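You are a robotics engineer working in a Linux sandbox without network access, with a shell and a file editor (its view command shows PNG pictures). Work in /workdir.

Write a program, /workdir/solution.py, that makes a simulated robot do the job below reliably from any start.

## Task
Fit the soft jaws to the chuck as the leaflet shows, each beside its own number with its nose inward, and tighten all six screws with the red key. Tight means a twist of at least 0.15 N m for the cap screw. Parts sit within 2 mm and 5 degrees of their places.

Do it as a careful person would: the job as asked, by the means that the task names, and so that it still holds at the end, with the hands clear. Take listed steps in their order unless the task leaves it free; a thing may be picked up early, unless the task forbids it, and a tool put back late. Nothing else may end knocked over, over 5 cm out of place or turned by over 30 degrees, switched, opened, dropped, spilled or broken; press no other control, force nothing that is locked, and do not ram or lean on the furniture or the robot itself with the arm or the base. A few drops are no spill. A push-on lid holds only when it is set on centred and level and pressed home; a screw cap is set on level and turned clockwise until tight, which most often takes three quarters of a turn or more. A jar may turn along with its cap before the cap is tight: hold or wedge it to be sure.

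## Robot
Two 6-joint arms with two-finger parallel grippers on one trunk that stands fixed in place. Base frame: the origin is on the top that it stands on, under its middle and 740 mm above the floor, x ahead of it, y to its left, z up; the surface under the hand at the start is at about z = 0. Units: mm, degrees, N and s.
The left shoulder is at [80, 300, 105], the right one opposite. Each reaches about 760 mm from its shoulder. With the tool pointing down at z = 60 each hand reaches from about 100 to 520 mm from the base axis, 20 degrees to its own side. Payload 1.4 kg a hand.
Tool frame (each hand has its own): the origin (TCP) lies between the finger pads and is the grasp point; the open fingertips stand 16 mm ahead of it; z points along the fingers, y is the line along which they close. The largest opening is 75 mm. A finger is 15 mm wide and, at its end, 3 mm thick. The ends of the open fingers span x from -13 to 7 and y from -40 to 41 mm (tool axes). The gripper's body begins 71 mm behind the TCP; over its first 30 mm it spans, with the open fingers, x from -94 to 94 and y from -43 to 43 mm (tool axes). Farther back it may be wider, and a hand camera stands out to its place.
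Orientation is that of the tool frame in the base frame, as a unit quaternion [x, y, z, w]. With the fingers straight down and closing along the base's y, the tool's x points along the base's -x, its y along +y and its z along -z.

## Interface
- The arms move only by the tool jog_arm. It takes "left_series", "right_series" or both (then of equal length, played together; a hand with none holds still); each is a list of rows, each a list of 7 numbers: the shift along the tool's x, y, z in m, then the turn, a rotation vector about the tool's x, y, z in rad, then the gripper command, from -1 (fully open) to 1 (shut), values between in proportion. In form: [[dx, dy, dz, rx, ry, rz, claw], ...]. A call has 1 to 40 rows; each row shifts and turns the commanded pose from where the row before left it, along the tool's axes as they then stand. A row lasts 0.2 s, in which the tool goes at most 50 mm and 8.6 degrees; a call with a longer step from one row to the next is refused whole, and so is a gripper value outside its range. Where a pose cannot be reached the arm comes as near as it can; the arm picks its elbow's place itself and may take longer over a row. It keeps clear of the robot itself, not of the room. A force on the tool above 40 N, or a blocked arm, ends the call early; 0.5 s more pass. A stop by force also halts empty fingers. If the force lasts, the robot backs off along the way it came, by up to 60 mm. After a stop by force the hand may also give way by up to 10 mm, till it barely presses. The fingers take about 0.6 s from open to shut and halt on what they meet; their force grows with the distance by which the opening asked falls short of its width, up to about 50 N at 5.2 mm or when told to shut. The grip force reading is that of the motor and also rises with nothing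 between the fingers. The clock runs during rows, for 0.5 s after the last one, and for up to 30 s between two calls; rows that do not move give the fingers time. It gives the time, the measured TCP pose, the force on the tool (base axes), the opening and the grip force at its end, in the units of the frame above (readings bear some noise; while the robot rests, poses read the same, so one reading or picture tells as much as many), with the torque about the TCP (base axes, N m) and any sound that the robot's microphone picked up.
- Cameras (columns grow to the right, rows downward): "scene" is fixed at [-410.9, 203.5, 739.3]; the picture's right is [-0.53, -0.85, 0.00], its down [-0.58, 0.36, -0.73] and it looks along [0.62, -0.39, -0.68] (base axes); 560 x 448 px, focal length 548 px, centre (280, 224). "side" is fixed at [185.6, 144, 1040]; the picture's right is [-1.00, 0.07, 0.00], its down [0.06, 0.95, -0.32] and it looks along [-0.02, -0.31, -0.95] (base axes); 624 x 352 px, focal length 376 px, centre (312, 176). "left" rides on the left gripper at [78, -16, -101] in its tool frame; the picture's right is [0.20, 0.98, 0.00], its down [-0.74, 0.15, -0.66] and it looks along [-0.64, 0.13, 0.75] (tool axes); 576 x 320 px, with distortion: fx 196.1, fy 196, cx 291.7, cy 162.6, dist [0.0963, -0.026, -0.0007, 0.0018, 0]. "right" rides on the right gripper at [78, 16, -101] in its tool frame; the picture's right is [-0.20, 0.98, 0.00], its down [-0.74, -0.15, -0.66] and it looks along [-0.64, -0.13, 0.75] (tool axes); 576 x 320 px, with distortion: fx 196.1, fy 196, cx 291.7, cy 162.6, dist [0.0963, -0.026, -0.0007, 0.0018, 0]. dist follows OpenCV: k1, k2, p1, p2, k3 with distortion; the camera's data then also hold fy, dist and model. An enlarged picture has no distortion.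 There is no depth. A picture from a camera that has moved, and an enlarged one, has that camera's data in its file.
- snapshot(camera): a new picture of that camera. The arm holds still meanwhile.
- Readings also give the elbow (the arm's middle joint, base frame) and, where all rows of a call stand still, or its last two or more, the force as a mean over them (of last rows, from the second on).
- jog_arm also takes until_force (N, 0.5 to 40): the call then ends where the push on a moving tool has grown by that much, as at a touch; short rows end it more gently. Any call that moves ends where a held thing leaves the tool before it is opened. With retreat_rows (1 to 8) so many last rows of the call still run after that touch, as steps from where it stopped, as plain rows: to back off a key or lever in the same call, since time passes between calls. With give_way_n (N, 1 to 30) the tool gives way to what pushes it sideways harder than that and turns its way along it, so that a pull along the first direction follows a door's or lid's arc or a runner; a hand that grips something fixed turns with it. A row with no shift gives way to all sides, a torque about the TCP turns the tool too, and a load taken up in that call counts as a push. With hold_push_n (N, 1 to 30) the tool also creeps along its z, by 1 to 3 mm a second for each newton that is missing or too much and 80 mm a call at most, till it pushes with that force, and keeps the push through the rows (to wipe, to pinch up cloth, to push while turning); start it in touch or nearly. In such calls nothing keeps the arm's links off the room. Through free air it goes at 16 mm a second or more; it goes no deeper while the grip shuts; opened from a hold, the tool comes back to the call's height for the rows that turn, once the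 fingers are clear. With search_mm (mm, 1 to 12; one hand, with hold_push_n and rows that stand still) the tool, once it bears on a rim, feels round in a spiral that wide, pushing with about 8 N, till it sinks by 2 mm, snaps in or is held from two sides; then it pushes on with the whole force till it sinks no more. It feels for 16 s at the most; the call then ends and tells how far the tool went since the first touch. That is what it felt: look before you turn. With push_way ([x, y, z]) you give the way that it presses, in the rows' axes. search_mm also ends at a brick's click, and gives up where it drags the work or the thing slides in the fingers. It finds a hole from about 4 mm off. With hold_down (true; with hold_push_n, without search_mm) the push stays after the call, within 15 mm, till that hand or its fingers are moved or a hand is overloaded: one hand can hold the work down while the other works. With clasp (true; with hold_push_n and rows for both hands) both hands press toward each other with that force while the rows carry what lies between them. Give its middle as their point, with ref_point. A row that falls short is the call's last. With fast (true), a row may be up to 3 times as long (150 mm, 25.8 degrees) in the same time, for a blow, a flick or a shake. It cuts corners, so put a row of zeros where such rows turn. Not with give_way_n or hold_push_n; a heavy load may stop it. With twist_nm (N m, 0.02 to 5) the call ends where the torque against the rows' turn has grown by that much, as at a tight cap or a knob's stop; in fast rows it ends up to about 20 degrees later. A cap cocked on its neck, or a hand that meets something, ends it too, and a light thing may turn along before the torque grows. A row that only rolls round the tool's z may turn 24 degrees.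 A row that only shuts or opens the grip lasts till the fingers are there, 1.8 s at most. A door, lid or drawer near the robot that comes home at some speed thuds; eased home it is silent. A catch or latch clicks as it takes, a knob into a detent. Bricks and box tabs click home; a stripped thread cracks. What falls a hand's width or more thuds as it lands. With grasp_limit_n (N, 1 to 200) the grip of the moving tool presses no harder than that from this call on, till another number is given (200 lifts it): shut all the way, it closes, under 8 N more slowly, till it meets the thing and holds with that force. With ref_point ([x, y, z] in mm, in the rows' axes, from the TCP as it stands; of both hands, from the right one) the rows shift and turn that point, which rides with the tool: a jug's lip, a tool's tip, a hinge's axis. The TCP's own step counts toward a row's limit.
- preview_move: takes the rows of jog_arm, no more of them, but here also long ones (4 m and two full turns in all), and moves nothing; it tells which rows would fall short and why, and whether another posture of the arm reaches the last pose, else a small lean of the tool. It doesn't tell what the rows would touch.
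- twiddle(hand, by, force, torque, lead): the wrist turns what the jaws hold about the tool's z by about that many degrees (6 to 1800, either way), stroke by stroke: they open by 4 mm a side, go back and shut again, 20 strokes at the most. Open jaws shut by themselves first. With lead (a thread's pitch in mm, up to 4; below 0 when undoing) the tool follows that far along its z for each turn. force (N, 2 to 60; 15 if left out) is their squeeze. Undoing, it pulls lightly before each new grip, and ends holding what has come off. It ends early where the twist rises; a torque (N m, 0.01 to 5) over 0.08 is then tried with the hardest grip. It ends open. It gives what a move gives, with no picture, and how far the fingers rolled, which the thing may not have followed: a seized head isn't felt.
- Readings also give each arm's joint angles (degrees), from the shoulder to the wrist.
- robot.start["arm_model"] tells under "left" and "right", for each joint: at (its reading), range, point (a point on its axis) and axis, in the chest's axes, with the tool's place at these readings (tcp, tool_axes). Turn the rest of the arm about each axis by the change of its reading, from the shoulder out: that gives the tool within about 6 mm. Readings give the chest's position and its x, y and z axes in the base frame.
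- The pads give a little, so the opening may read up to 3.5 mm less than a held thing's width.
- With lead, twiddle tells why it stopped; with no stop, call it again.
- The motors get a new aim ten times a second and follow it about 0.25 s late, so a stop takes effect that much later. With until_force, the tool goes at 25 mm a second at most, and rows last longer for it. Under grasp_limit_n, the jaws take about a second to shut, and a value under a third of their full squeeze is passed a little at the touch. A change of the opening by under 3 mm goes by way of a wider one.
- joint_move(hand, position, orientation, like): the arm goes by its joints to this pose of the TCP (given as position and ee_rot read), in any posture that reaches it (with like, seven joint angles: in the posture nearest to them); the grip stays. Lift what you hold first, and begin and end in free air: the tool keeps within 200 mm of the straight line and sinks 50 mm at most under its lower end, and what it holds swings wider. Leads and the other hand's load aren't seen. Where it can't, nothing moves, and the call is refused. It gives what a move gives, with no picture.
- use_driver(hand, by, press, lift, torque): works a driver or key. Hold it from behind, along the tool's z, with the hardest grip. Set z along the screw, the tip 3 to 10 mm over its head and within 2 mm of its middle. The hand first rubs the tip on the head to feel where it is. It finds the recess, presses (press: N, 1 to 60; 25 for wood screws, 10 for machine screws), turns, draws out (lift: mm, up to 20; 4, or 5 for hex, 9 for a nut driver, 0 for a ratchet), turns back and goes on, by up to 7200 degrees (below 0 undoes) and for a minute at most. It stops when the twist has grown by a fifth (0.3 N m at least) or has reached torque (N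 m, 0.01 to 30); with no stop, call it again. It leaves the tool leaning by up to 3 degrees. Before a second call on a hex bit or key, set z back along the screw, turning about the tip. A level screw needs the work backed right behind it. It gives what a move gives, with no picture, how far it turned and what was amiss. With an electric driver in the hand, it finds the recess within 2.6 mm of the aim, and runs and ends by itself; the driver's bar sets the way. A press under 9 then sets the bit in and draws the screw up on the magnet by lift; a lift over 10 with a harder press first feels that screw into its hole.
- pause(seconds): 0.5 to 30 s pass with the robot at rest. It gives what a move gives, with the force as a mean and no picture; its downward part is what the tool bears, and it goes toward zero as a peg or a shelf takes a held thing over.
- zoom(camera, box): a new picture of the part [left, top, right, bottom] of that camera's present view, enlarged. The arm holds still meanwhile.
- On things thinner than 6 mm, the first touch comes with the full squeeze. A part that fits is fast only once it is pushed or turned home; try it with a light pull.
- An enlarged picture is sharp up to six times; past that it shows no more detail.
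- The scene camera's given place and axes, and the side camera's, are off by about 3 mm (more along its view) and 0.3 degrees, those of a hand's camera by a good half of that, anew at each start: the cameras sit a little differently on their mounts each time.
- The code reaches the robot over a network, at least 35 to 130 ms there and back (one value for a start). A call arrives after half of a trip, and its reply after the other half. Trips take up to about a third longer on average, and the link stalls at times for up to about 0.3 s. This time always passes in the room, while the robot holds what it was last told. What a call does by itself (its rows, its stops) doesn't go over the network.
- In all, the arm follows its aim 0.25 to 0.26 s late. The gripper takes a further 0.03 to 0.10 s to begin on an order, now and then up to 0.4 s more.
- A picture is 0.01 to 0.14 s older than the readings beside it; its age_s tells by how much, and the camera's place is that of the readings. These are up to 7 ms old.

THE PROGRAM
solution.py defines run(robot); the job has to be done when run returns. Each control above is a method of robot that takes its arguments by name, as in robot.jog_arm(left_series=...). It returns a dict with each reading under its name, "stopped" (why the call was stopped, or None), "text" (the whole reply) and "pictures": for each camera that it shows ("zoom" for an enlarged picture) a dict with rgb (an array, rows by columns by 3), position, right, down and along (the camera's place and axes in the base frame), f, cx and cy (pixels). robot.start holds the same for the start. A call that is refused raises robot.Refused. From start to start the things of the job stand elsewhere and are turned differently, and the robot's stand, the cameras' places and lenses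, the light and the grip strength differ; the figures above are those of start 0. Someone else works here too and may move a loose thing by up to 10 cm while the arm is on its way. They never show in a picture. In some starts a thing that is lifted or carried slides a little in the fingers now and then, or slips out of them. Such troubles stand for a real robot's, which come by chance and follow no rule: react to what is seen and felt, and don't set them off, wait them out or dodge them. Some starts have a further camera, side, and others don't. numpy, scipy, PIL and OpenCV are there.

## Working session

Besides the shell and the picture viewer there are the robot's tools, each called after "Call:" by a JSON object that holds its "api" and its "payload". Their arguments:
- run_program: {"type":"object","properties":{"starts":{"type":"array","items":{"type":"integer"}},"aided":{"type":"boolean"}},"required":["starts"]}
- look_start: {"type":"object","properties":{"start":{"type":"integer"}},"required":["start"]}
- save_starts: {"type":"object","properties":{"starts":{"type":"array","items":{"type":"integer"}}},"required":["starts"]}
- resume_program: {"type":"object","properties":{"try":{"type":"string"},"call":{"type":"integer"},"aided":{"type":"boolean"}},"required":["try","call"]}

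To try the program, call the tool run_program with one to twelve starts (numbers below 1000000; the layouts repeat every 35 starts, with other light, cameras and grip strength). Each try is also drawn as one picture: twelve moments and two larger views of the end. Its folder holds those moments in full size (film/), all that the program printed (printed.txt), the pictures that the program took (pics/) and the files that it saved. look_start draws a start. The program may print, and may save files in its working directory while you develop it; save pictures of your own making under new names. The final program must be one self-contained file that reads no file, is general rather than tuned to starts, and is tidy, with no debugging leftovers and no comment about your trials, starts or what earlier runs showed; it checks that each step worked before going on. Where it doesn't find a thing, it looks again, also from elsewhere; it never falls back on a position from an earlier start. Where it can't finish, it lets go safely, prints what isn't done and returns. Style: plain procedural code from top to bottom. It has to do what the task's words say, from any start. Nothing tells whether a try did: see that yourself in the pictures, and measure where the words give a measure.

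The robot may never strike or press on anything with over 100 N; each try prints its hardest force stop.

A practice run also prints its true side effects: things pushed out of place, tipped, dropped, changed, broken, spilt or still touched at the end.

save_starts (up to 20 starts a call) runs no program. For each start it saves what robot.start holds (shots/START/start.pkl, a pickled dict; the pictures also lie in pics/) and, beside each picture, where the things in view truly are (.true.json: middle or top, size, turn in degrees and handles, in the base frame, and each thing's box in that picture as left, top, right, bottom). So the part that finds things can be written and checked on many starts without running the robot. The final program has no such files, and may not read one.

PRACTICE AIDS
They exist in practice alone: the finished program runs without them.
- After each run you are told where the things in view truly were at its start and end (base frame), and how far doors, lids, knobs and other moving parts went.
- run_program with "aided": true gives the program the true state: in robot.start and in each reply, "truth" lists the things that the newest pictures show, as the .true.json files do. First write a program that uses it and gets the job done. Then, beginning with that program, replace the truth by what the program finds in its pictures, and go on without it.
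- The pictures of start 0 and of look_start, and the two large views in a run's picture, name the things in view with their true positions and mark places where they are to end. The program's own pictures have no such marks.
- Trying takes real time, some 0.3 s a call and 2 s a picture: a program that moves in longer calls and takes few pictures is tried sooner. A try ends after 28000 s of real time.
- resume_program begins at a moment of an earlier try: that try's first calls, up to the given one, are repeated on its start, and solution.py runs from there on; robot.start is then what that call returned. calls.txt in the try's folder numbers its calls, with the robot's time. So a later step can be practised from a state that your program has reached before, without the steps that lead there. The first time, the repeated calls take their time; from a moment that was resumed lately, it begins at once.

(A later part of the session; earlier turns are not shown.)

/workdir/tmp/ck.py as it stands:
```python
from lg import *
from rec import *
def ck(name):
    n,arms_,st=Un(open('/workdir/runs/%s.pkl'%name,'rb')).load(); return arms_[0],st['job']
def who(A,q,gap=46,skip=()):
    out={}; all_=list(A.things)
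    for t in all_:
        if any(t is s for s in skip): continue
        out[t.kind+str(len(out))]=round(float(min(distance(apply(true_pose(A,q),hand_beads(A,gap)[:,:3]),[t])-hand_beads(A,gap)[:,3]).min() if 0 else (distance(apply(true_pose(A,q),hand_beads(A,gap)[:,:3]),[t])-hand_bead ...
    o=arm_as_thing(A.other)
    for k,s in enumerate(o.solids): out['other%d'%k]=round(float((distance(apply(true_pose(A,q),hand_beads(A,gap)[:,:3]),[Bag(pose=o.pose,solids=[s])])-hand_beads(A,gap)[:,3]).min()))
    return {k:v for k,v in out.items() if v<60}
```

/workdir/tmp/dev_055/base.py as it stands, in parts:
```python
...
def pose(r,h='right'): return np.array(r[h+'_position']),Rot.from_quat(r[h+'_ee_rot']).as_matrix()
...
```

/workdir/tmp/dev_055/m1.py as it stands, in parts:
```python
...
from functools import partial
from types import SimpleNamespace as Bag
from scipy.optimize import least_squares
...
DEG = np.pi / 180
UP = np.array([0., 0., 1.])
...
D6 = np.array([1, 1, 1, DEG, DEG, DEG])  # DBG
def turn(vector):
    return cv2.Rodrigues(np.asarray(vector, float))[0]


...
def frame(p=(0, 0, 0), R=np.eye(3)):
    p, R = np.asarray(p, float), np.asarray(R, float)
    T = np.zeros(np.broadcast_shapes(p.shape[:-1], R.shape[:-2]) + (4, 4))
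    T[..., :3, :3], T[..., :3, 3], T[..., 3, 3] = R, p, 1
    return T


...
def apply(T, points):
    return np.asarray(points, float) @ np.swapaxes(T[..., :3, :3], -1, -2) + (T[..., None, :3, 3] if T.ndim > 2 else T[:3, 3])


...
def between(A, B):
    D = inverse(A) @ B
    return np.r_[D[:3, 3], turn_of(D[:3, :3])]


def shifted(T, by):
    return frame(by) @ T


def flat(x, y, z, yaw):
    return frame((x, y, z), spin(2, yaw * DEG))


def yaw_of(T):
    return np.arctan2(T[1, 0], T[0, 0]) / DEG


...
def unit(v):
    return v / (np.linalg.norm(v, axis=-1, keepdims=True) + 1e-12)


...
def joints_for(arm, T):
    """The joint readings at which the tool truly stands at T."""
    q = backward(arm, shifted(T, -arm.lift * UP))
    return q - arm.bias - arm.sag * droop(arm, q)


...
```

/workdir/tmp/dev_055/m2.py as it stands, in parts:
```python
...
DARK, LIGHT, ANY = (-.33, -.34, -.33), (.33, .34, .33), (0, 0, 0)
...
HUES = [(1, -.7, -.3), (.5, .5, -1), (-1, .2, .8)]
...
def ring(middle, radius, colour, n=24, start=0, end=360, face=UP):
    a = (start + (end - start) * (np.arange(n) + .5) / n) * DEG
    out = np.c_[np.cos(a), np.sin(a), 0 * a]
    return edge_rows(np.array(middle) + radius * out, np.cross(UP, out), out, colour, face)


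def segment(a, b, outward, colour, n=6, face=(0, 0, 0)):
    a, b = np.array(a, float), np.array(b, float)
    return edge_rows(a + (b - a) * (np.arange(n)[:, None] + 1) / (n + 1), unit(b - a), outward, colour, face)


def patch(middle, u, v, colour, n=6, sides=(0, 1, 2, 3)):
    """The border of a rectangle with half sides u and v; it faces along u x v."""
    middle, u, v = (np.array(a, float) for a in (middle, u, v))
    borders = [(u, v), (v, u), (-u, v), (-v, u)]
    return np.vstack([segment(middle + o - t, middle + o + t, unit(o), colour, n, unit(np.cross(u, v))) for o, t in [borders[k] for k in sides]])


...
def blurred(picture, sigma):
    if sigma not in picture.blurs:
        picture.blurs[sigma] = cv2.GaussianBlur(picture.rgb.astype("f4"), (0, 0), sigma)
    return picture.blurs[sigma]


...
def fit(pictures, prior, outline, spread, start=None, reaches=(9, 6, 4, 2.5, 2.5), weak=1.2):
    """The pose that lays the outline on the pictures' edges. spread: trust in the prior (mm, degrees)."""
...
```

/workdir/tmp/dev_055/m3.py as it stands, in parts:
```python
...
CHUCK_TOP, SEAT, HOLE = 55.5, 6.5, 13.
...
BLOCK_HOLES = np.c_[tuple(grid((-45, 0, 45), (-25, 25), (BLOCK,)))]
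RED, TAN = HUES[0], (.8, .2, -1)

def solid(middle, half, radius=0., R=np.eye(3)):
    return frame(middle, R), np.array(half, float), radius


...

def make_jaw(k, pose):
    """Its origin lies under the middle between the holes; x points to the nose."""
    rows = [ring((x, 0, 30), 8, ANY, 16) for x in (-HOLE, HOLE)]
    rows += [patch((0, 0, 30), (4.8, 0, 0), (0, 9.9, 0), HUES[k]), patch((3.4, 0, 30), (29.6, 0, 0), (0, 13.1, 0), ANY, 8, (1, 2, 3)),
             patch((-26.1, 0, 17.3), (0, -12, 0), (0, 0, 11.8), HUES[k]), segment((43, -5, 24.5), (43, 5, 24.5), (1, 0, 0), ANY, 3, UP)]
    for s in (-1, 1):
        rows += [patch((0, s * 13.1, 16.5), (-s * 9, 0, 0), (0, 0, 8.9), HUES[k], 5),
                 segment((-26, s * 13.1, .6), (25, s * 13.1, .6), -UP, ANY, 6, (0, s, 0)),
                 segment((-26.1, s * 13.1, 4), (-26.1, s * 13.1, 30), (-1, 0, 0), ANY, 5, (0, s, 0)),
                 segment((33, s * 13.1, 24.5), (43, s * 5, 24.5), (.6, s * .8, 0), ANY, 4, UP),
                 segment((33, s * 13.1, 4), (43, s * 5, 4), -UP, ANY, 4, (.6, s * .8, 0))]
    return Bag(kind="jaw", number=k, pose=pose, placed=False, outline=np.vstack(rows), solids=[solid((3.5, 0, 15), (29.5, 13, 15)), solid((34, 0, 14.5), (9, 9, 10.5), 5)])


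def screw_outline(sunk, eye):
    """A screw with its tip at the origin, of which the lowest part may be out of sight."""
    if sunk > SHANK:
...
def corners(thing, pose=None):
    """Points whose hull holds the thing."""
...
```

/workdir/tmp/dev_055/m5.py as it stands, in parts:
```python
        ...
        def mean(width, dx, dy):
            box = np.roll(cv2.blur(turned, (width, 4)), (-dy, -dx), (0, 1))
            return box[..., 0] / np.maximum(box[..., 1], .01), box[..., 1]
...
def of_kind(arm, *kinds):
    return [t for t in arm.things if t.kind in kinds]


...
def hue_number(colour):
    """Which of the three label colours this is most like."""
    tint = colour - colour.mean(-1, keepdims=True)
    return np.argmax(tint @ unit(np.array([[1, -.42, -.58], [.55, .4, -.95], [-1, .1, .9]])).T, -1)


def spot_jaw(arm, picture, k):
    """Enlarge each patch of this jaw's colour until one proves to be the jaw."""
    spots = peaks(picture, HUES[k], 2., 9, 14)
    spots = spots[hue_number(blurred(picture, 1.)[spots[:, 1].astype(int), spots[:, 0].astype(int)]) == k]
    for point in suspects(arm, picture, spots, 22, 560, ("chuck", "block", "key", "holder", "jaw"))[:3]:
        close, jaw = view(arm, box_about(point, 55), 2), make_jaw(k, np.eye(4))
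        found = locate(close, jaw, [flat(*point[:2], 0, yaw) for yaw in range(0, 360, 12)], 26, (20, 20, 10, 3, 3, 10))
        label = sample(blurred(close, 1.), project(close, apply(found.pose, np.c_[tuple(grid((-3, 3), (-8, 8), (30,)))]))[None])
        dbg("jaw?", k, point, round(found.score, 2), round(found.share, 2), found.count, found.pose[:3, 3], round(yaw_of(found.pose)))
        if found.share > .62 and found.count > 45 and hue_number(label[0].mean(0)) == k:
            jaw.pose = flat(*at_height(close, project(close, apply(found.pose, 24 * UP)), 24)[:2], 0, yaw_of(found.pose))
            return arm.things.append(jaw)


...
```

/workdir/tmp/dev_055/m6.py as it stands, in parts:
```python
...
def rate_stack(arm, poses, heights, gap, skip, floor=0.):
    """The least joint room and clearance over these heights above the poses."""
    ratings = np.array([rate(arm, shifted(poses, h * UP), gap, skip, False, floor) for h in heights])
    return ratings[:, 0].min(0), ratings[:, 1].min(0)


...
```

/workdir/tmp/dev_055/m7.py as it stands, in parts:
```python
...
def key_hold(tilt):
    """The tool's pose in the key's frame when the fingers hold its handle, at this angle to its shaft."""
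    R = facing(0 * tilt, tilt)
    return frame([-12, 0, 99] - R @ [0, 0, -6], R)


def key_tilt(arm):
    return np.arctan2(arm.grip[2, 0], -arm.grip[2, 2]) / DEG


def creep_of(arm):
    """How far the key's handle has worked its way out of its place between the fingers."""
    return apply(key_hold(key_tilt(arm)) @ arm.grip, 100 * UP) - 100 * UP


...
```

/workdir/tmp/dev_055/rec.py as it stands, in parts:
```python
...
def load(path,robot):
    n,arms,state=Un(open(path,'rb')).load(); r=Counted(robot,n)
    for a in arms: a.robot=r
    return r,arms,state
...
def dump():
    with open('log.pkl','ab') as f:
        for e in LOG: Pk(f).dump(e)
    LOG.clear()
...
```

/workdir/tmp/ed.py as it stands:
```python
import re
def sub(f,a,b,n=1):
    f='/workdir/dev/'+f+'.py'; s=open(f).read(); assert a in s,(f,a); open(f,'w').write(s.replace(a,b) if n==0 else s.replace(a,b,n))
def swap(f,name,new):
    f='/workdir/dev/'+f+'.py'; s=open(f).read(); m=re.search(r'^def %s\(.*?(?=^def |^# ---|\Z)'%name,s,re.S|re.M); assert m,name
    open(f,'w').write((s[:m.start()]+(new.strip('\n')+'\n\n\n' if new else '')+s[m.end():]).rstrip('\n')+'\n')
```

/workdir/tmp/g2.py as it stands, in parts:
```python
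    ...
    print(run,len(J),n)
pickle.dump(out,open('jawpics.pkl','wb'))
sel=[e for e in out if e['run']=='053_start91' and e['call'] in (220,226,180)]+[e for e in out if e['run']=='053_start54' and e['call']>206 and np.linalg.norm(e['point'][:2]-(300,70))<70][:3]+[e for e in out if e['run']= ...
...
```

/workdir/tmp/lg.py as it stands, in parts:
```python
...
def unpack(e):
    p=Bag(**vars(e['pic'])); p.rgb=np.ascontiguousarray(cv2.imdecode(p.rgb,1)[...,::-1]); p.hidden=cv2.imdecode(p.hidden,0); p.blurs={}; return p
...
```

View /workdir/tmp/a.jpg

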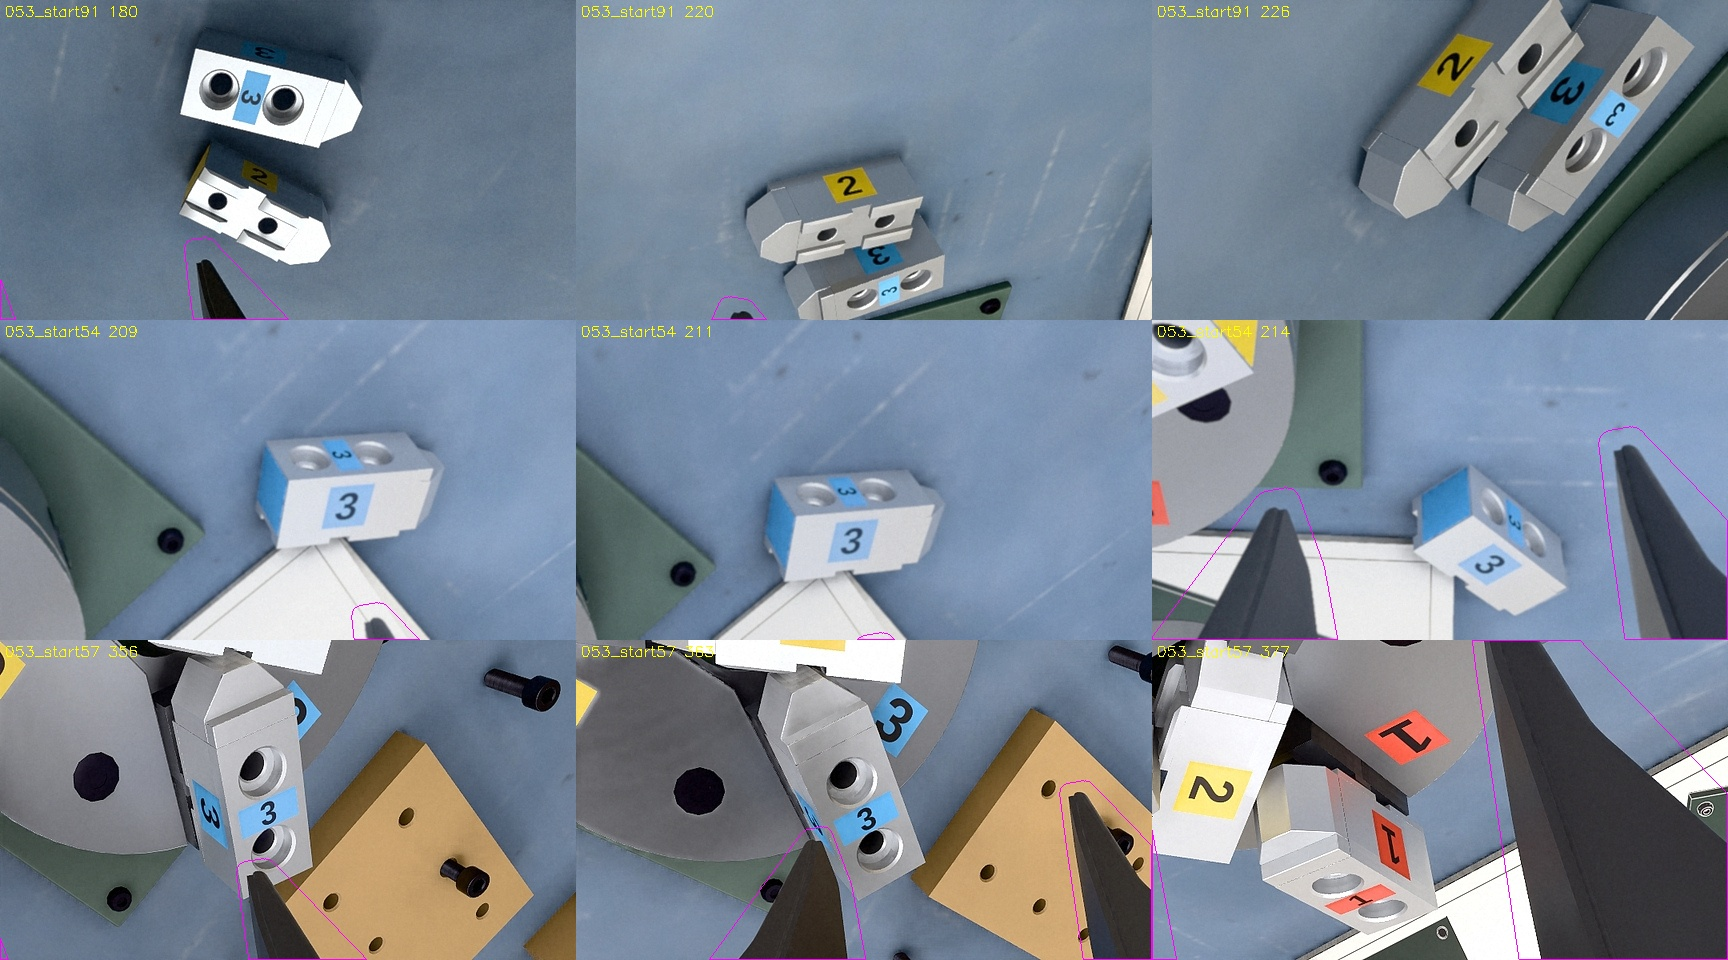

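```bash
cd /workdir/tmp; cat > e14.py <<'E'
from ed import *
swap('m3','make_jaw','''
def make_jaw(k, pose):
    """Its origin lies under the middle between the holes; x points to the nose."""
    rows = [ring((x, 0, 30), 8, ANY, 16) for x in (-HOLE, HOLE)] + [ring((x, 0, 3), 4.4, DARK, 10, face=-UP) for x in (-HOLE, HOLE)]
    rows += [patch(*label, HUES[k], 6 - (label[0][1] != 0)) for label in JAW_LABELS]
    rows += [patch((3.4, 0, 30), (29.6, 0, 0), (0, 13.1, 0), ANY, 8, (1, 2, 3)), segment((43, -5, 24.5), (43, 5, 24.5), (1, 0, 0), ANY, 3, UP),
             segment((43, -5, 4), (43, 5, 4), (1, 0, 0), ANY, 3, -UP)]
    for s in (-1, 1):
        rows += [segment((-26, s * 13.1, .6), (25, s * 13.1, .6), -UP, ANY, 6, (0, s, 0)),
                 segment((-26, s * 13.1, .3), (25, s * 13.1, .3), (0, s, 0), ANY, 6, -UP),
                 segment((-26, s * 13.1, 30), (33, s * 13.1, 30), UP, ANY, 6, (0, s * .6, -.8)),
                 segment((-26.1, s * 13.1, 4), (-26.1, s * 13.1, 30), (-1, 0, 0), ANY, 5, (0, s, 0)),
                 segment((33, s * 13.1, 24.5), (43, s * 5, 24.5), (.6, s * .8, 0), ANY, 4, UP),
                 segment((33, s * 13.1, 4), (43, s * 5, 4), -UP, ANY, 4, (.4, s * .6, -.6))]
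    return Bag(kind="jaw", number=k, pose=pose, placed=False, outline=np.vstack(rows), solids=[solid((3.5, 0, 15), (29.5, 13, 15)), solid((34, 0, 14.5), (9, 9, 10.5), 5)])
''')
sub('m3','RED, TAN =','''JAW_LABELS = np.array([((0, 0, 30), (4.8, 0, 0), (0, 9.9, 0)), ((-26.1, 0, 17.3), (0, -12, 0), (0, 0, 11.8)),
                       ((0, -13.1, 16.5), (9, 0, 0), (0, 0, 8.9)), ((0, 13.1, 16.5), (-9, 0, 0), (0, 0, 8.9))])
RED, TAN =''')
sub('m5','def spot_jaw(','''def label_corners(picture, k):
    """The corners of the four-sided patches of this label colour, largest first."""
    image, groups = blurred(picture, 1.), []
    tint = np.where(hue_number(image) == k, image @ HUES[k] / (image.mean(2) + 20), 0)
    for level in .12 * 1.2 ** np.arange(14):
        for contour in cv2.findContours((tint > level).astype("u1"), cv2.RETR_LIST, cv2.CHAIN_APPROX_SIMPLE)[0]:
            hull = cv2.convexHull(contour)
            area = cv2.contourArea(hull)
            quad = cv2.approxPolyDP(hull, .03 * cv2.arcLength(hull, True), True)[:, 0] if 200 < area < 30000 else ()
            if len(quad) == 4 and cv2.contourArea(quad) > .82 * area and cv2.contourArea(contour) > .7 * area:
                alike = [group for group in groups if np.linalg.norm(group[-1].mean(0) - quad.mean(0)) < 6]
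                alike[0].append(quad) if alike else groups.append([quad])
    return sorted([group[len(group) // 2] for group in groups if len(group) > 1], key=lambda quad: -cv2.contourArea(quad))[:3]


def levelled(pose, most=7, about=(0, 0, 22)):
    """The pose turned so that a face is level, if that takes no more than so many degrees."""
    axis, middle = pose[:3, np.argmax(np.abs(pose[2, :3]))], apply(pose, about)
    bend = np.cross(axis * np.sign(axis[2]), UP)
    angle = np.arcsin(np.linalg.norm(bend))
    return frame(middle, turn(unit(bend) * angle * (angle < most * DEG))) @ frame(-middle) @ pose


def make_out_jaw(picture, jaw):
    """Take each patch of the jaw's colour for each of its labels, each way round. Returns the best fit, or None."""
    lens, fits = np.array([[picture.f, 0, picture.cx - .5], [0, picture.f, picture.cy - .5], [0, 0, 1]]), []
    for quad in label_corners(picture, jaw.number):
        for (middle, u, v), k in product(JAW_LABELS, range(4)):
            points = middle + np.roll([u + v, u - v, -u - v, v - u], k, 0)
            _, turns, places, misses = cv2.solvePnPGeneric(points, quad.astype(float), lens, None, flags=cv2.SOLVEPNP_IPPE)
            for T in [picture.pose @ frame(p.ravel(), turn(r)) for r, p, miss in zip(turns, places, misses) if miss < 1.2 + np.ptp(quad, axis=0).max() / 50]:
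                for guess in [levelled(T, 25, middle)] + [T] * int(corners(jaw, T)[:, 2].max() > 75):
                    if -25 < corners(jaw, guess)[:, 2].min() < 90:
                        fits.append(fit([picture], guess, jaw.outline, (15, 15, 15, 8, 8, 8), reaches=(8, 4)))
    fits = [fit([picture], levelled(f.pose, 12), jaw.outline, (15, 15, 15, 3, 3, 3), reaches=(6, 4, 2.5, 2.5)) for f in sorted(fits, key=lambda f: -f.count)[:4]]
    return max(fits, key=lambda f: f.count * f.share, default=None)


def spot_jaw(''')
sub('m1','from types import','from itertools import product\nfrom types import')
E
python e14.py; cat > g3.py <<'E'
from ck import *
import pickle,time
P=pickle.load(open('jawpics.pkl','rb'))
rng=np.random.default_rng(0)
good=[e for e in P if e['share']>.62]; rest=[e for e in P if e['share']<=.62]
t0=time.time(); res=[]
for e in good+rest[::int(sys.argv[1])]:
    p=unpack(e); j=make_jaw(e['k'],np.eye(4)); f=make_out_jaw(p,j)
    res.append((e,f and Bag(pose=f.pose,share=f.share,count=f.count)))
    if e['share']>.62: print(e['run'],e['call'],e['k'],'%.2f'%e['share'],f and ('%.2f %d'%(f.share,f.count),between(e['pose'],f.pose)/D6))
print(time.time()-t0,len(res))
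pickle.dump([(P.index(e) if 0 else [i for i,x in enumerate(P) if x is e][0],f) for e,f in res],open('jawres.pkl','wb'))
for e,f in res:
    if e['share']<=.62 and f and f.share>.5: print('  ',e['run'],e['call'],e['k'],'%.2f'%e['share'],'%.2f %d'%(f.share,f.count),apply(f.pose,(0,0,15)),f.pose[2,:3])
E
python g3.py 4
```

```text
053_start38 50 1 1.00 ('0.53 28', array([ 21.54, -25.44,  34.4 , -16.3 , 104.78, 116.41]))
053_start38 51 2 0.93 ('0.93 113', array([-0.29, -0.36, -0.37, -0.23,  0.38, -0.3 ]))
053_start38 79 0 0.96 ('0.94 45', array([ 0.1 ,  0.22, -0.5 ,  0.19, -0.01,  0.05]))
053_start38 84 0 0.89 ('0.64 39', array([ 12.81, -19.11,  33.22, -35.21,  94.23, 105.08]))
053_start48 40 0 0.95 None
053_start48 44 2 0.85 ('0.84 103', array([-0.47,  0.3 , -0.47,  0.06,  0.13,  0.12]))
053_start48 68 1 0.94 ('0.94 137', array([ 0.01,  0.  , -0.01,  0.01, -0.01,  0.01]))
053_start50 40 0 0.94 ('0.94 118', array([-0.02, -0.05, -0.03, -0.01,  0.  , -0.  ]))
053_start50 74 2 0.71 ('0.91 133', array([   1.94,    3.21,    2.57,    0.28,   -0.15, -179.61]))
053_start50 86 1 0.92 ('0.93 107', array([-0.75, -0.53, -0.79, -0.15,  0.27, -0.2 ]))
053_start54 52 0 0.86 ('0.86 126', array([-0.  ,  0.  , -0.  ,  0.01,  0.01,  0.01]))
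053_start54 53 1 0.86 ('0.87 103', array([-0.07,  0.05,  0.04,  0.  ,  0.03, -0.  ]))
053_start54 61 2 0.91 ('0.91 111', array([-0.07, -0.38, -0.2 , -0.24,  0.13, -0.19]))
053_start54 656 2 0.63 ('0.96 114', array([  4.39, -29.51,  26.92, -83.91, -12.17,   0.41]))
053_start54 805 2 0.64 ('0.98 115', array([  4.31, -30.98,  25.3 , -83.92, -11.25,   0.5 ]))
053_start54 870 2 0.68 ('0.98 85', array([  0.97, -32.18,  21.59, -80.47,  -2.17,   0.24]))
053_start55 40 1 0.72 None
053_start55 43 2 0.94 ('0.92 116', array([-0.12,  0.12, -0.11,  0.01,  0.03,  0.02]))
053_start55 91 0 0.91 ('0.90 110', array([-0.09, -0.04,  0.04, -0.11,  0.19, -0.12]))
053_start55 92 1 0.94 ('0.94 129', array([-0.04, -0.05,  0.05, -0.  ,  0.02,  0.02]))
053_start57 42 2 0.94 ('0.95 123', array([ 0.02, -0.01, -0.04,  0.01, -0.03,  0.01]))
053_start57 49 0 0.93 None
053_start57 50 1 0.90 ('0.92 131', array([ 0.08,  0.  , -0.05, -0.09, -0.04, -0.08]))
053_start57 146 0 0.98 ('0.42 36', array([ -27.55,    2.48,   57.09, -104.2 ,  102.88,  -43.77]))
053_start64 81 0 0.88 ('0.59 32', array([-22.39,   8.73,  52.48,  72.76,  67.81, -63.07]))
053_start64 82 1 1.00 None
053_start64 83 2 0.93 ('0.39 48', array([ -2.55,  -2.28,  24.84, -41.37, -17.47,  94.67]))
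053_start68 52 0 0.95 ('0.95 89', array([ 0.01, -0.  ,  0.01, -0.  , -0.01, -0.01]))
053_start68 55 1 0.89 ('0.88 129', array([-0.01, -0.  ,  0.01,  0.02,  0.  ,  0.  ]))
053_start68 84 2 0.86 ('0.85 104', array([-0.12,  0.16, -0.16,  0.11,  0.14,  0.09]))
053_start70 42 1 0.96 ('0.96 117', array([-0.07,  0.57, -0.33,  0.27,  0.1 ,  0.19]))
053_start70 69 2 0.96 ('0.97 141', array([ 0.04, -0.02, -0.05, -0.  , -0.01, -0.  ]))
053_start70 72 0 0.91 ('0.91 106', array([-0.1 ,  0.32, -0.26,  0.16,  0.13,  0.17]))
053_start81 57 0 0.85 ('0.87 106', array([-1.53,  0.52, -1.09,  0.02,  0.28,  0.19]))
053_start81 58 1 0.79 ('0.82 62', array([-0.1 ,  0.12,  0.03,  0.34,  0.18,  0.3 ]))
053_start81 59 2 0.84 ('0.84 102', array([ 0.01,  0.01,  0.  ,  0.02, -0.01,  0.  ]))
053_start91 47 0 0.90 ('0.90 91', array([-0.54, -0.38, -0.54, -0.17,  0.33, -0.26]))
053_start91 49 2 0.93 ('0.93 114', array([ 0.06,  0.02,  0.01,  0.04, -0.11,  0.05]))
053_start91 104 1 0.95 ('0.94 115', array([-0.05,  0.41, -0.25,  0.2 ,  0.13,  0.24]))
053_start91 144 1 0.93 ('0.93 113', array([ 0.01,  0.01, -0.01,  0.01, -0.  ,  0.  ]))
042_start38 51 1 0.94 ('0.93 114', array([-1.74,  0.42, -1.18, -0.06,  0.25,  0.15]))
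042_start38 52 2 0.93 ('0.93 113', array([-0.14, -0.12, -0.01, -0.19,  0.28, -0.32]))
042_start38 83 0 0.87 ('0.61 37', array([ 12.81, -19.24,  33.68, -35.13,  95.22, 104.99]))
042_start70 42 1 0.95 ('0.97 110', array([-0.03,  0.3 , -0.18,  0.12,  0.04,  0.07]))
042_start70 43 2 0.96 ('0.97 141', array([-0.18,  0.11,  0.2 , -0.03,  0.05, -0.02]))
042_start70 80 0 0.91 ('0.91 111', array([-0.39,  0.23, -0.38,  0.09,  0.11,  0.1 ]))
042_start78 41 2 0.94 ('0.98 119', array([-0.1 , -0.17, -0.14, -0.05,  0.06, -0.1 ]))
042_start78 90 0 0.90 ('0.90 131', array([-0.01,  0.  ,  0.03, -0.02, -0.  ,  0.  ]))
042_start78 109 1 0.88 ('0.88 129', array([-0.02,  0.  ,  0.02, -0.03,  0.  , -0.01]))
042_start91 51 0 0.91 ('0.89 109', array([-0.39, -0.24, -0.47, -0.04,  0.18, -0.2 ]))
042_start91 52 2 0.88 ('0.88 107', array([ 0.08,  0.09,  0.09,  0.1 , -0.13,  0.08]))
042_start91 104 1 0.95 ('0.93 114', array([-0.04,  0.38, -0.23,  0.17,  0.1 ,  0.24]))
042_start106 43 2 0.94 ('0.94 115', array([-0.09,  0.25, -0.16,  0.2 ,  0.15,  0.18]))
042_start106 58 0 0.89 ('0.89 102', array([-0.08,  0.02,  0.15,  0.04,  0.02, -0.01]))
042_start106 59 1 0.98 ('0.98 110', array([-0.3 ,  0.31, -0.4 ,  0.09,  0.17,  0.19]))
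042_start132 41 2 0.89 ('0.88 129', array([ 0.09, -0.51, -0.28, -0.28, -0.01, -0.1 ]))
042_start132 94 1 0.85 ('0.86 108', array([-0.49, -0.29, -0.27, -0.01,  0.04, -0.04]))
042_start132 99 0 0.87 ('0.27 20', array([ 49.61,   0.14,  75.79,  98.46, -99.26, -43.6 ]))
28.357848167419434 466
   053_start38 78 0 0.25 0.92 44 [ 190.98 -114.01   14.45] [-0.01  0.01  1.  ]
   053_start54 211 2 0.45 0.92 135 [296.57  79.82  14.19] [ 0. -1.  0.]
   053_start54 239 2 0.35 0.91 124 [295.44  79.21  14.39] [ 0.   -1.    0.01]
   053_start54 261 2 0.16 0.80 121 [299.17  79.11  14.8 ] [ 0.   -1.    0.01]
   053_start54 271 2 0.25 0.97 116 [305.79  85.66   6.69] [ 0.04 -1.    0.01]
   053_start54 302 2 0.43 0.90 132 [296.21  80.11  14.72] [ 0.   -1.    0.01]
   053_start54 310 2 0.35 0.79 120 [299.86  79.17  13.07] [ 0.01 -1.    0.  ]
   053_start54 330 2 0.45 0.74 112 [298.28  81.38  14.74] [ 0.01 -1.    0.01]
   053_start54 338 2 0.28 0.79 48 [298.56  84.51   6.38] [ 0.02 -1.    0.  ]
   053_start54 368 2 0.40 0.92 121 [284.15  85.43   3.12] [ 0.03 -1.    0.04]
   053_start54 394 2 0.32 0.91 85 [295.7   79.6   13.91] [-0.   -1.    0.01]
   053_start54 410 2 0.36 0.80 49 [299.75  85.25   7.74] [ 0.02 -1.    0.  ]
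   053_start54 419 2 0.30 0.95 116 [297.27  86.45   4.69] [ 0.03 -1.    0.02]
   053_start54 433 2 0.26 0.98 109 [308.14  84.38   7.43] [ 0.04 -1.    0.01]
   053_start54 451 2 0.42 0.89 135 [296.71  79.77  14.74] [ 0.   -1.    0.01]
   053_start54 459 2 0.26 0.71 56 [299.3   83.26   8.91] [-0.01 -1.    0.02]
   053_start54 485 2 0.38 0.75 46 [298.77  83.18   8.82] [ 0.02 -1.   -0.  ]
   053_start54 495 2 0.40 0.97 118 [300.08  85.77   5.44] [ 0.04 -1.    0.02]
   053_start54 503 2 0.31 0.97 118 [304.86  87.15   6.67] [ 0.04 -1.    0.01]
   053_start54 558 2 0.20 0.95 35 [300.37  77.62  16.13] [ 0.01 -1.    0.  ]
   053_start54 564 2 0.33 0.77 47 [300.7   81.94   9.22] [ 0.02 -1.   -0.01]
   053_start54 593 2 0.38 0.92 96 [282.16  84.43   3.46] [ 0.02 -1.    0.04]
   053_start54 603 2 0.47 0.88 134 [296.6   80.45  16.34] [ 0.   -1.    0.01]
   053_start54 613 2 0.34 0.80 66 [300.29  79.73  12.31] [ 0.02 -1.    0.  ]
   053_start54 627 2 0.43 0.97 59 [298.79  79.32  14.82] [ 0.01 -1.   -0.01]
   053_start54 639 2 0.27 0.82 50 [299.13  79.9   11.15] [ 0.01 -1.   -0.02]
   053_start54 666 2 0.56 0.87 53 [300.82  77.35  14.85] [ 0. -1.  0.]
   053_start54 682 2 0.29 0.78 56 [300.8   79.84  11.71] [ 0.02 -1.   -0.  ]
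   053_start54 716 2 0.36 0.84 127 [298.21  79.73  14.81] [ 0.01 -1.    0.01]
   053_start54 730 2 0.22 0.97 115 [305.06  86.19   6.54] [ 0.04 -1.    0.01]
   053_start54 759 2 0.40 0.88 129 [296.57  79.82  13.67] [ 0.01 -1.    0.  ]
   053_start54 801 2 0.33 0.94 115 [299.22  85.29   4.43] [ 0.04 -1.    0.02]
   053_start54 816 2 0.28 0.93 57 [300.37  78.25  13.78] [ 0.01 -1.   -0.01]
   053_start54 826 2 0.45 0.86 50 [301.4   76.4   14.34] [ 0.01 -1.    0.  ]
   053_start54 832 2 0.43 0.75 88 [298.39  79.19  14.97] [ 0.01 -1.    0.  ]
   053_start54 840 2 0.28 0.83 78 [298.69  78.79  11.62] [ 0.01 -1.    0.  ]
   053_start54 860 2 0.28 0.87 53 [299.14  79.83  11.61] [ 0.01 -1.   -0.02]
   053_start54 880 2 0.37 0.96 140 [296.99  80.94  15.6 ] [ 0.   -1.    0.01]
   053_start54 886 2 0.43 0.85 124 [297.31  79.78  15.99] [ 0.01 -1.    0.  ]
   053_start54 928 2 0.42 0.97 59 [300.1   78.5   14.27] [ 0.01 -1.    0.  ]
   053_start54 937 2 0.33 0.96 117 [298.09  85.87   4.46] [ 0.04 -1.    0.02]
   053_start54 974 2 0.37 0.93 141 [296.05  79.39  14.55] [-0.   -1.    0.01]
   053_start54 982 2 0.57 0.93 43 [299.1   79.55  13.03] [ 0. -1.  0.]
   053_start54 996 2 0.30 0.88 134 [299.36  79.82  15.86] [ 0.01 -1.    0.  ]
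   053_start54 1010 2 0.35 0.77 47 [299.1   84.09   7.87] [ 0.02 -1.   -0.  ]
   053_start54 1017 2 0.37 0.94 115 [297.88  86.61   4.38] [ 0.03 -1.    0.02]
   053_start54 1045 2 0.29 0.94 118 [290.33  88.57   3.63] [ 0.04 -1.    0.03]
   053_start57 349 2 0.32 0.94 115 [ 456.23 -268.27   77.81] [ 0.01 -0.    1.  ]
   053_start57 563 2 0.25 0.90 106 [ 456.21 -270.67   78.9 ] [ 0.02 -0.    1.  ]
   053_start57 756 2 0.26 0.98 49 [ 454.51 -273.71   80.7 ] [ 0.   -0.02  1.  ]
   053_start57 762 2 0.25 0.94 115 [ 454.82 -269.35   78.19] [ 0.01 -0.    1.  ]
   053_start57 849 1 0.17 0.83 30 [ 454.67 -210.22   68.98] [-0.24 -0.97 -0.  ]
   053_start57 877 2 0.33 0.99 121 [ 456.24 -268.69   78.75] [ 0.01 -0.    1.  ]
   053_start57 922 2 0.38 0.92 94 [ 456.34 -270.43   78.39] [ 0.01 -0.    1.  ]
   053_start57 1003 2 0.25 0.67 10 [ -9.45 -22.89  31.96] [ 1.   -0.06  0.01]
   053_start57 1047 2 0.21 0.97 111 [ 456.94 -270.38   78.22] [ 0.01 -0.    1.  ]
   053_start57 1055 2 0.24 0.90 114 [ 455.67 -270.14   78.61] [ 0.02 -0.    1.  ]
   053_start91 101 1 0.13 0.65 13 [306.33 -59.38  54.96] [-0.01 -0.01 -1.  ]
   053_start91 176 1 0.31 0.83 71 [ 233.24 -135.97   14.72] [ 0.01 -0.   -1.  ]
   053_start91 222 1 0.30 0.78 59 [ 251.87 -125.4     4.14] [ 0.02  0.04 -1.  ]
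   053_start91 270 1 0.38 0.85 73 [ 234.   -136.23   14.89] [ 0.01  0.   -1.  ]
   053_start91 329 1 0.36 0.90 77 [ 233.45 -135.53   14.76] [ 0.01  0.01 -1.  ]
   053_start91 471 1 0.41 0.94 75 [ 233.35 -136.12   14.56] [ 0.   -0.01 -1.  ]
   053_start91 555 1 0.45 0.80 61 [ 233.42 -136.21   15.57] [ 0.01 -0.   -1.  ]
   053_start91 612 1 0.40 0.85 68 [ 233.16 -135.67   14.56] [ 0.   -0.01 -1.  ]
   053_start91 702 1 0.29 0.85 73 [ 233.53 -135.95   14.76] [ 0.01 -0.   -1.  ]
   053_start91 745 1 0.40 0.88 76 [ 233.8  -135.98   14.87] [ 0.01 -0.   -1.  ]
   053_start91 759 1 0.38 0.85 68 [ 233.69 -136.8    14.89] [ 0.   -0.02 -1.  ]
   053_start91 792 1 0.35 0.79 60 [ 252.13 -126.39    3.09] [ 0.02  0.05 -1.  ]
   053_start91 818 1 0.44 0.90 72 [ 232.93 -135.93   15.12] [ 0.01 -0.   -1.  ]
   053_start91 824 1 0.42 0.78 64 [ 234.77 -136.35   13.34] [ 0.01 -0.06 -1.  ]
   053_start91 883 1 0.36 0.89 73 [ 233.48 -135.86   13.45] [ 0.01 -0.01 -1.  ]
   053_start91 900 1 0.43 0.90 70 [ 233.17 -136.07   15.55] [ 0.01  0.   -1.  ]
   053_start91 957 1 0.38 0.85 68 [ 232.92 -135.84   15.34] [ 0.01  0.01 -1.  ]
   053_start91 1006 1 0.35 0.73 51 [ 253.91 -125.82    4.73] [ 0.02  0.04 -1.  ]
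   053_start91 1022 1 0.37 0.89 71 [ 234.61 -136.12   13.14] [-0.    0.01 -1.  ]
   053_start91 1036 1 0.39 0.90 72 [ 233.44 -136.69   15.42] [ 0.01 -0.   -1.  ]
   053_start91 1084 1 0.40 0.79 60 [ 252.48 -124.05    2.23] [ 0.03  0.05 -1.  ]
```

```bash
cd /workdir/tmp; for s in 64 38 55 48 50 68; do echo "== $s"; grep -E 'crept|reseated' ../runs/053_start$s/dbg.txt | sed 's/[][]/ /g' | awk '{ if($1=="reseated") printf "R(%.0f,%.0f) ",$3,$5; else if (NR%5==1) printf "%.0f,%.0f ",$2,$4 } END {print ""}'; done; cat > g4.py <<'E'
from ck import *
for name in ('053_start64/s15','053_start38/s28'):
    A,job=ck(name); key=A.held; print(name,creep_of(A),key_tilt(A),key.home[:3,3],yaw_of(key.home),[t.pose[:3,3] for t in of_kind(A,'holder')])
    home=flat(*of_kind(A,'holder')[0].pose[:2,3],10,yaw_of(key.home))
    tilts=np.arange(55,91,5.)
    for dx in (0,-7,-14):
      for dy in (0,):
        holds=shifted(key_hold(tilts),(-dx,0,0))
        print(dx,*rate_stack(A,home@holds,(0,25,55),44,[]),joints_for(A,shifted(home,55*UP)@holds)[:,2]/DEG)
E
python g4.py
```

```text
== 64
3,2 R(0,-1) -0,-1 -1,-1 -2,-2 -3,-2 -4,-2 -5,-2 -6,-3 -8,-3 R(-7,-2) -8,-2 -9,-2 R(-9,-2) -10,-2 -11,-3 R(-11,-0) R(-12,-1) -13,-1 -14,-1 
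== 38
-4,-7 R(-4,2) -4,1 -5,1 -6,1 -7,0 R(-7,-0) -7,-0 -8,-1 -9,-1 -10,-1 -11,-2 R(-12,-2) -13,-2 -14,-2 R(-14,-1) R(-14,-2) -14,-2 -3,-11 R(-3,3) -3,2 -4,2 
== 55
-1,-8 R(-0,3) -1,3 -2,3 -3,3 -4,2 -5,2 -6,2 -7,2 R(-7,0) -8,0 -9,0 -10,-0 -11,-0 -12,-1 R(-13,-1) -14,-2 -15,-2 
== 48
2,-7 R(1,-0) 0,-1 -1,-1 -2,-1 R(-2,-0) -2,-0 -3,-1 -4,-1 -5,-1 -6,-1 -7,-2 R(-8,-2) -8,-2 -9,-2 -10,-3 -11,-3 -12,-3 R(-11,-0) -12,-0 -13,-0 
== 50
1,-6 R(1,0) 0,-5 R(0,3) -1,3 -1,3 -2,-3 R(-2,1) -3,1 -4,0 -5,0 R(-5,-1) -5,-1 -6,-1 -7,-2 R(-7,-2) -8,-2 -9,-2 R(-9,-0) -11,-0 R(-10,-1) -11,-1 -12,-2 
== 68
-2,1 -3,1 -4,1 -5,0 -5,0 -7,-0 -8,-0 -9,-1 -10,-1 R(-10,-2) -11,-2 -12,-2 R(-12,-0) -13,-0 R(-13,-0) -13,-1 R(-13,-1) -14,-1 -1,1 -2,1 -3,1 
053_start64/s15 [-14.29   0.07  -1.66] 38.70100145613758 [ 751.42 -468.68   37.44] -44.72162049927545 [array([ 713.37, -427.74,    0.  ])]
0 [-99.   -99.    -8.23  18.82  30.25  35.54  34.53  34.  ] [-99.   -99.   -99.    26.24  17.57  10.14   4.52   0.73] [13.78 13.77 15.77 42.82 54.25 62.38 68.43 72.82]
-7 [-99.   -99.   -99.    14.37  27.11  35.73  35.04  34.52] [-99.   -99.   -99.    26.15  17.47  10.02   4.37   0.73] [13.78 13.77 13.77 38.37 51.11 59.73 66.03 70.56]
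-14 [-99.   -99.   -99.     8.87  23.65  32.9   35.54  35.03] [-99.   -99.   -99.    26.07  17.37   9.9    4.23   0.73] [13.78 13.77 13.77 32.87 47.65 56.9  63.51 68.2 ]
053_start38/s28 [-4.98 -0.07  1.82] 37.33609708953293 [ 720.75 -452.99   10.76] -45.74328897659966 [array([ 717.  , -447.41,    0.  ])]
0 [-99.   -99.   -99.    13.09  26.15  34.87  39.41  38.88] [-99.   -99.   -99.    26.66  18.04  10.65   5.05   1.16] [13.47 13.47 13.47 37.09 50.15 58.87 65.21 69.76]
-7 [-99.   -99.   -99.     7.23  22.6   31.98  38.64  39.39] [-99.   -99.   -99.    26.61  17.97  10.57   4.95   1.16] [13.47 13.47 13.47 31.23 46.6  55.98 62.64 67.36]
-14 [-99.   -99.   -99.    -2.1   18.59  28.86  35.92  39.88] [-99.   -99.   -99.   -99.    17.91  10.49   4.85   1.16] [13.47 13.47 13.47 21.9  42.59 52.86 59.92 64.84]
```

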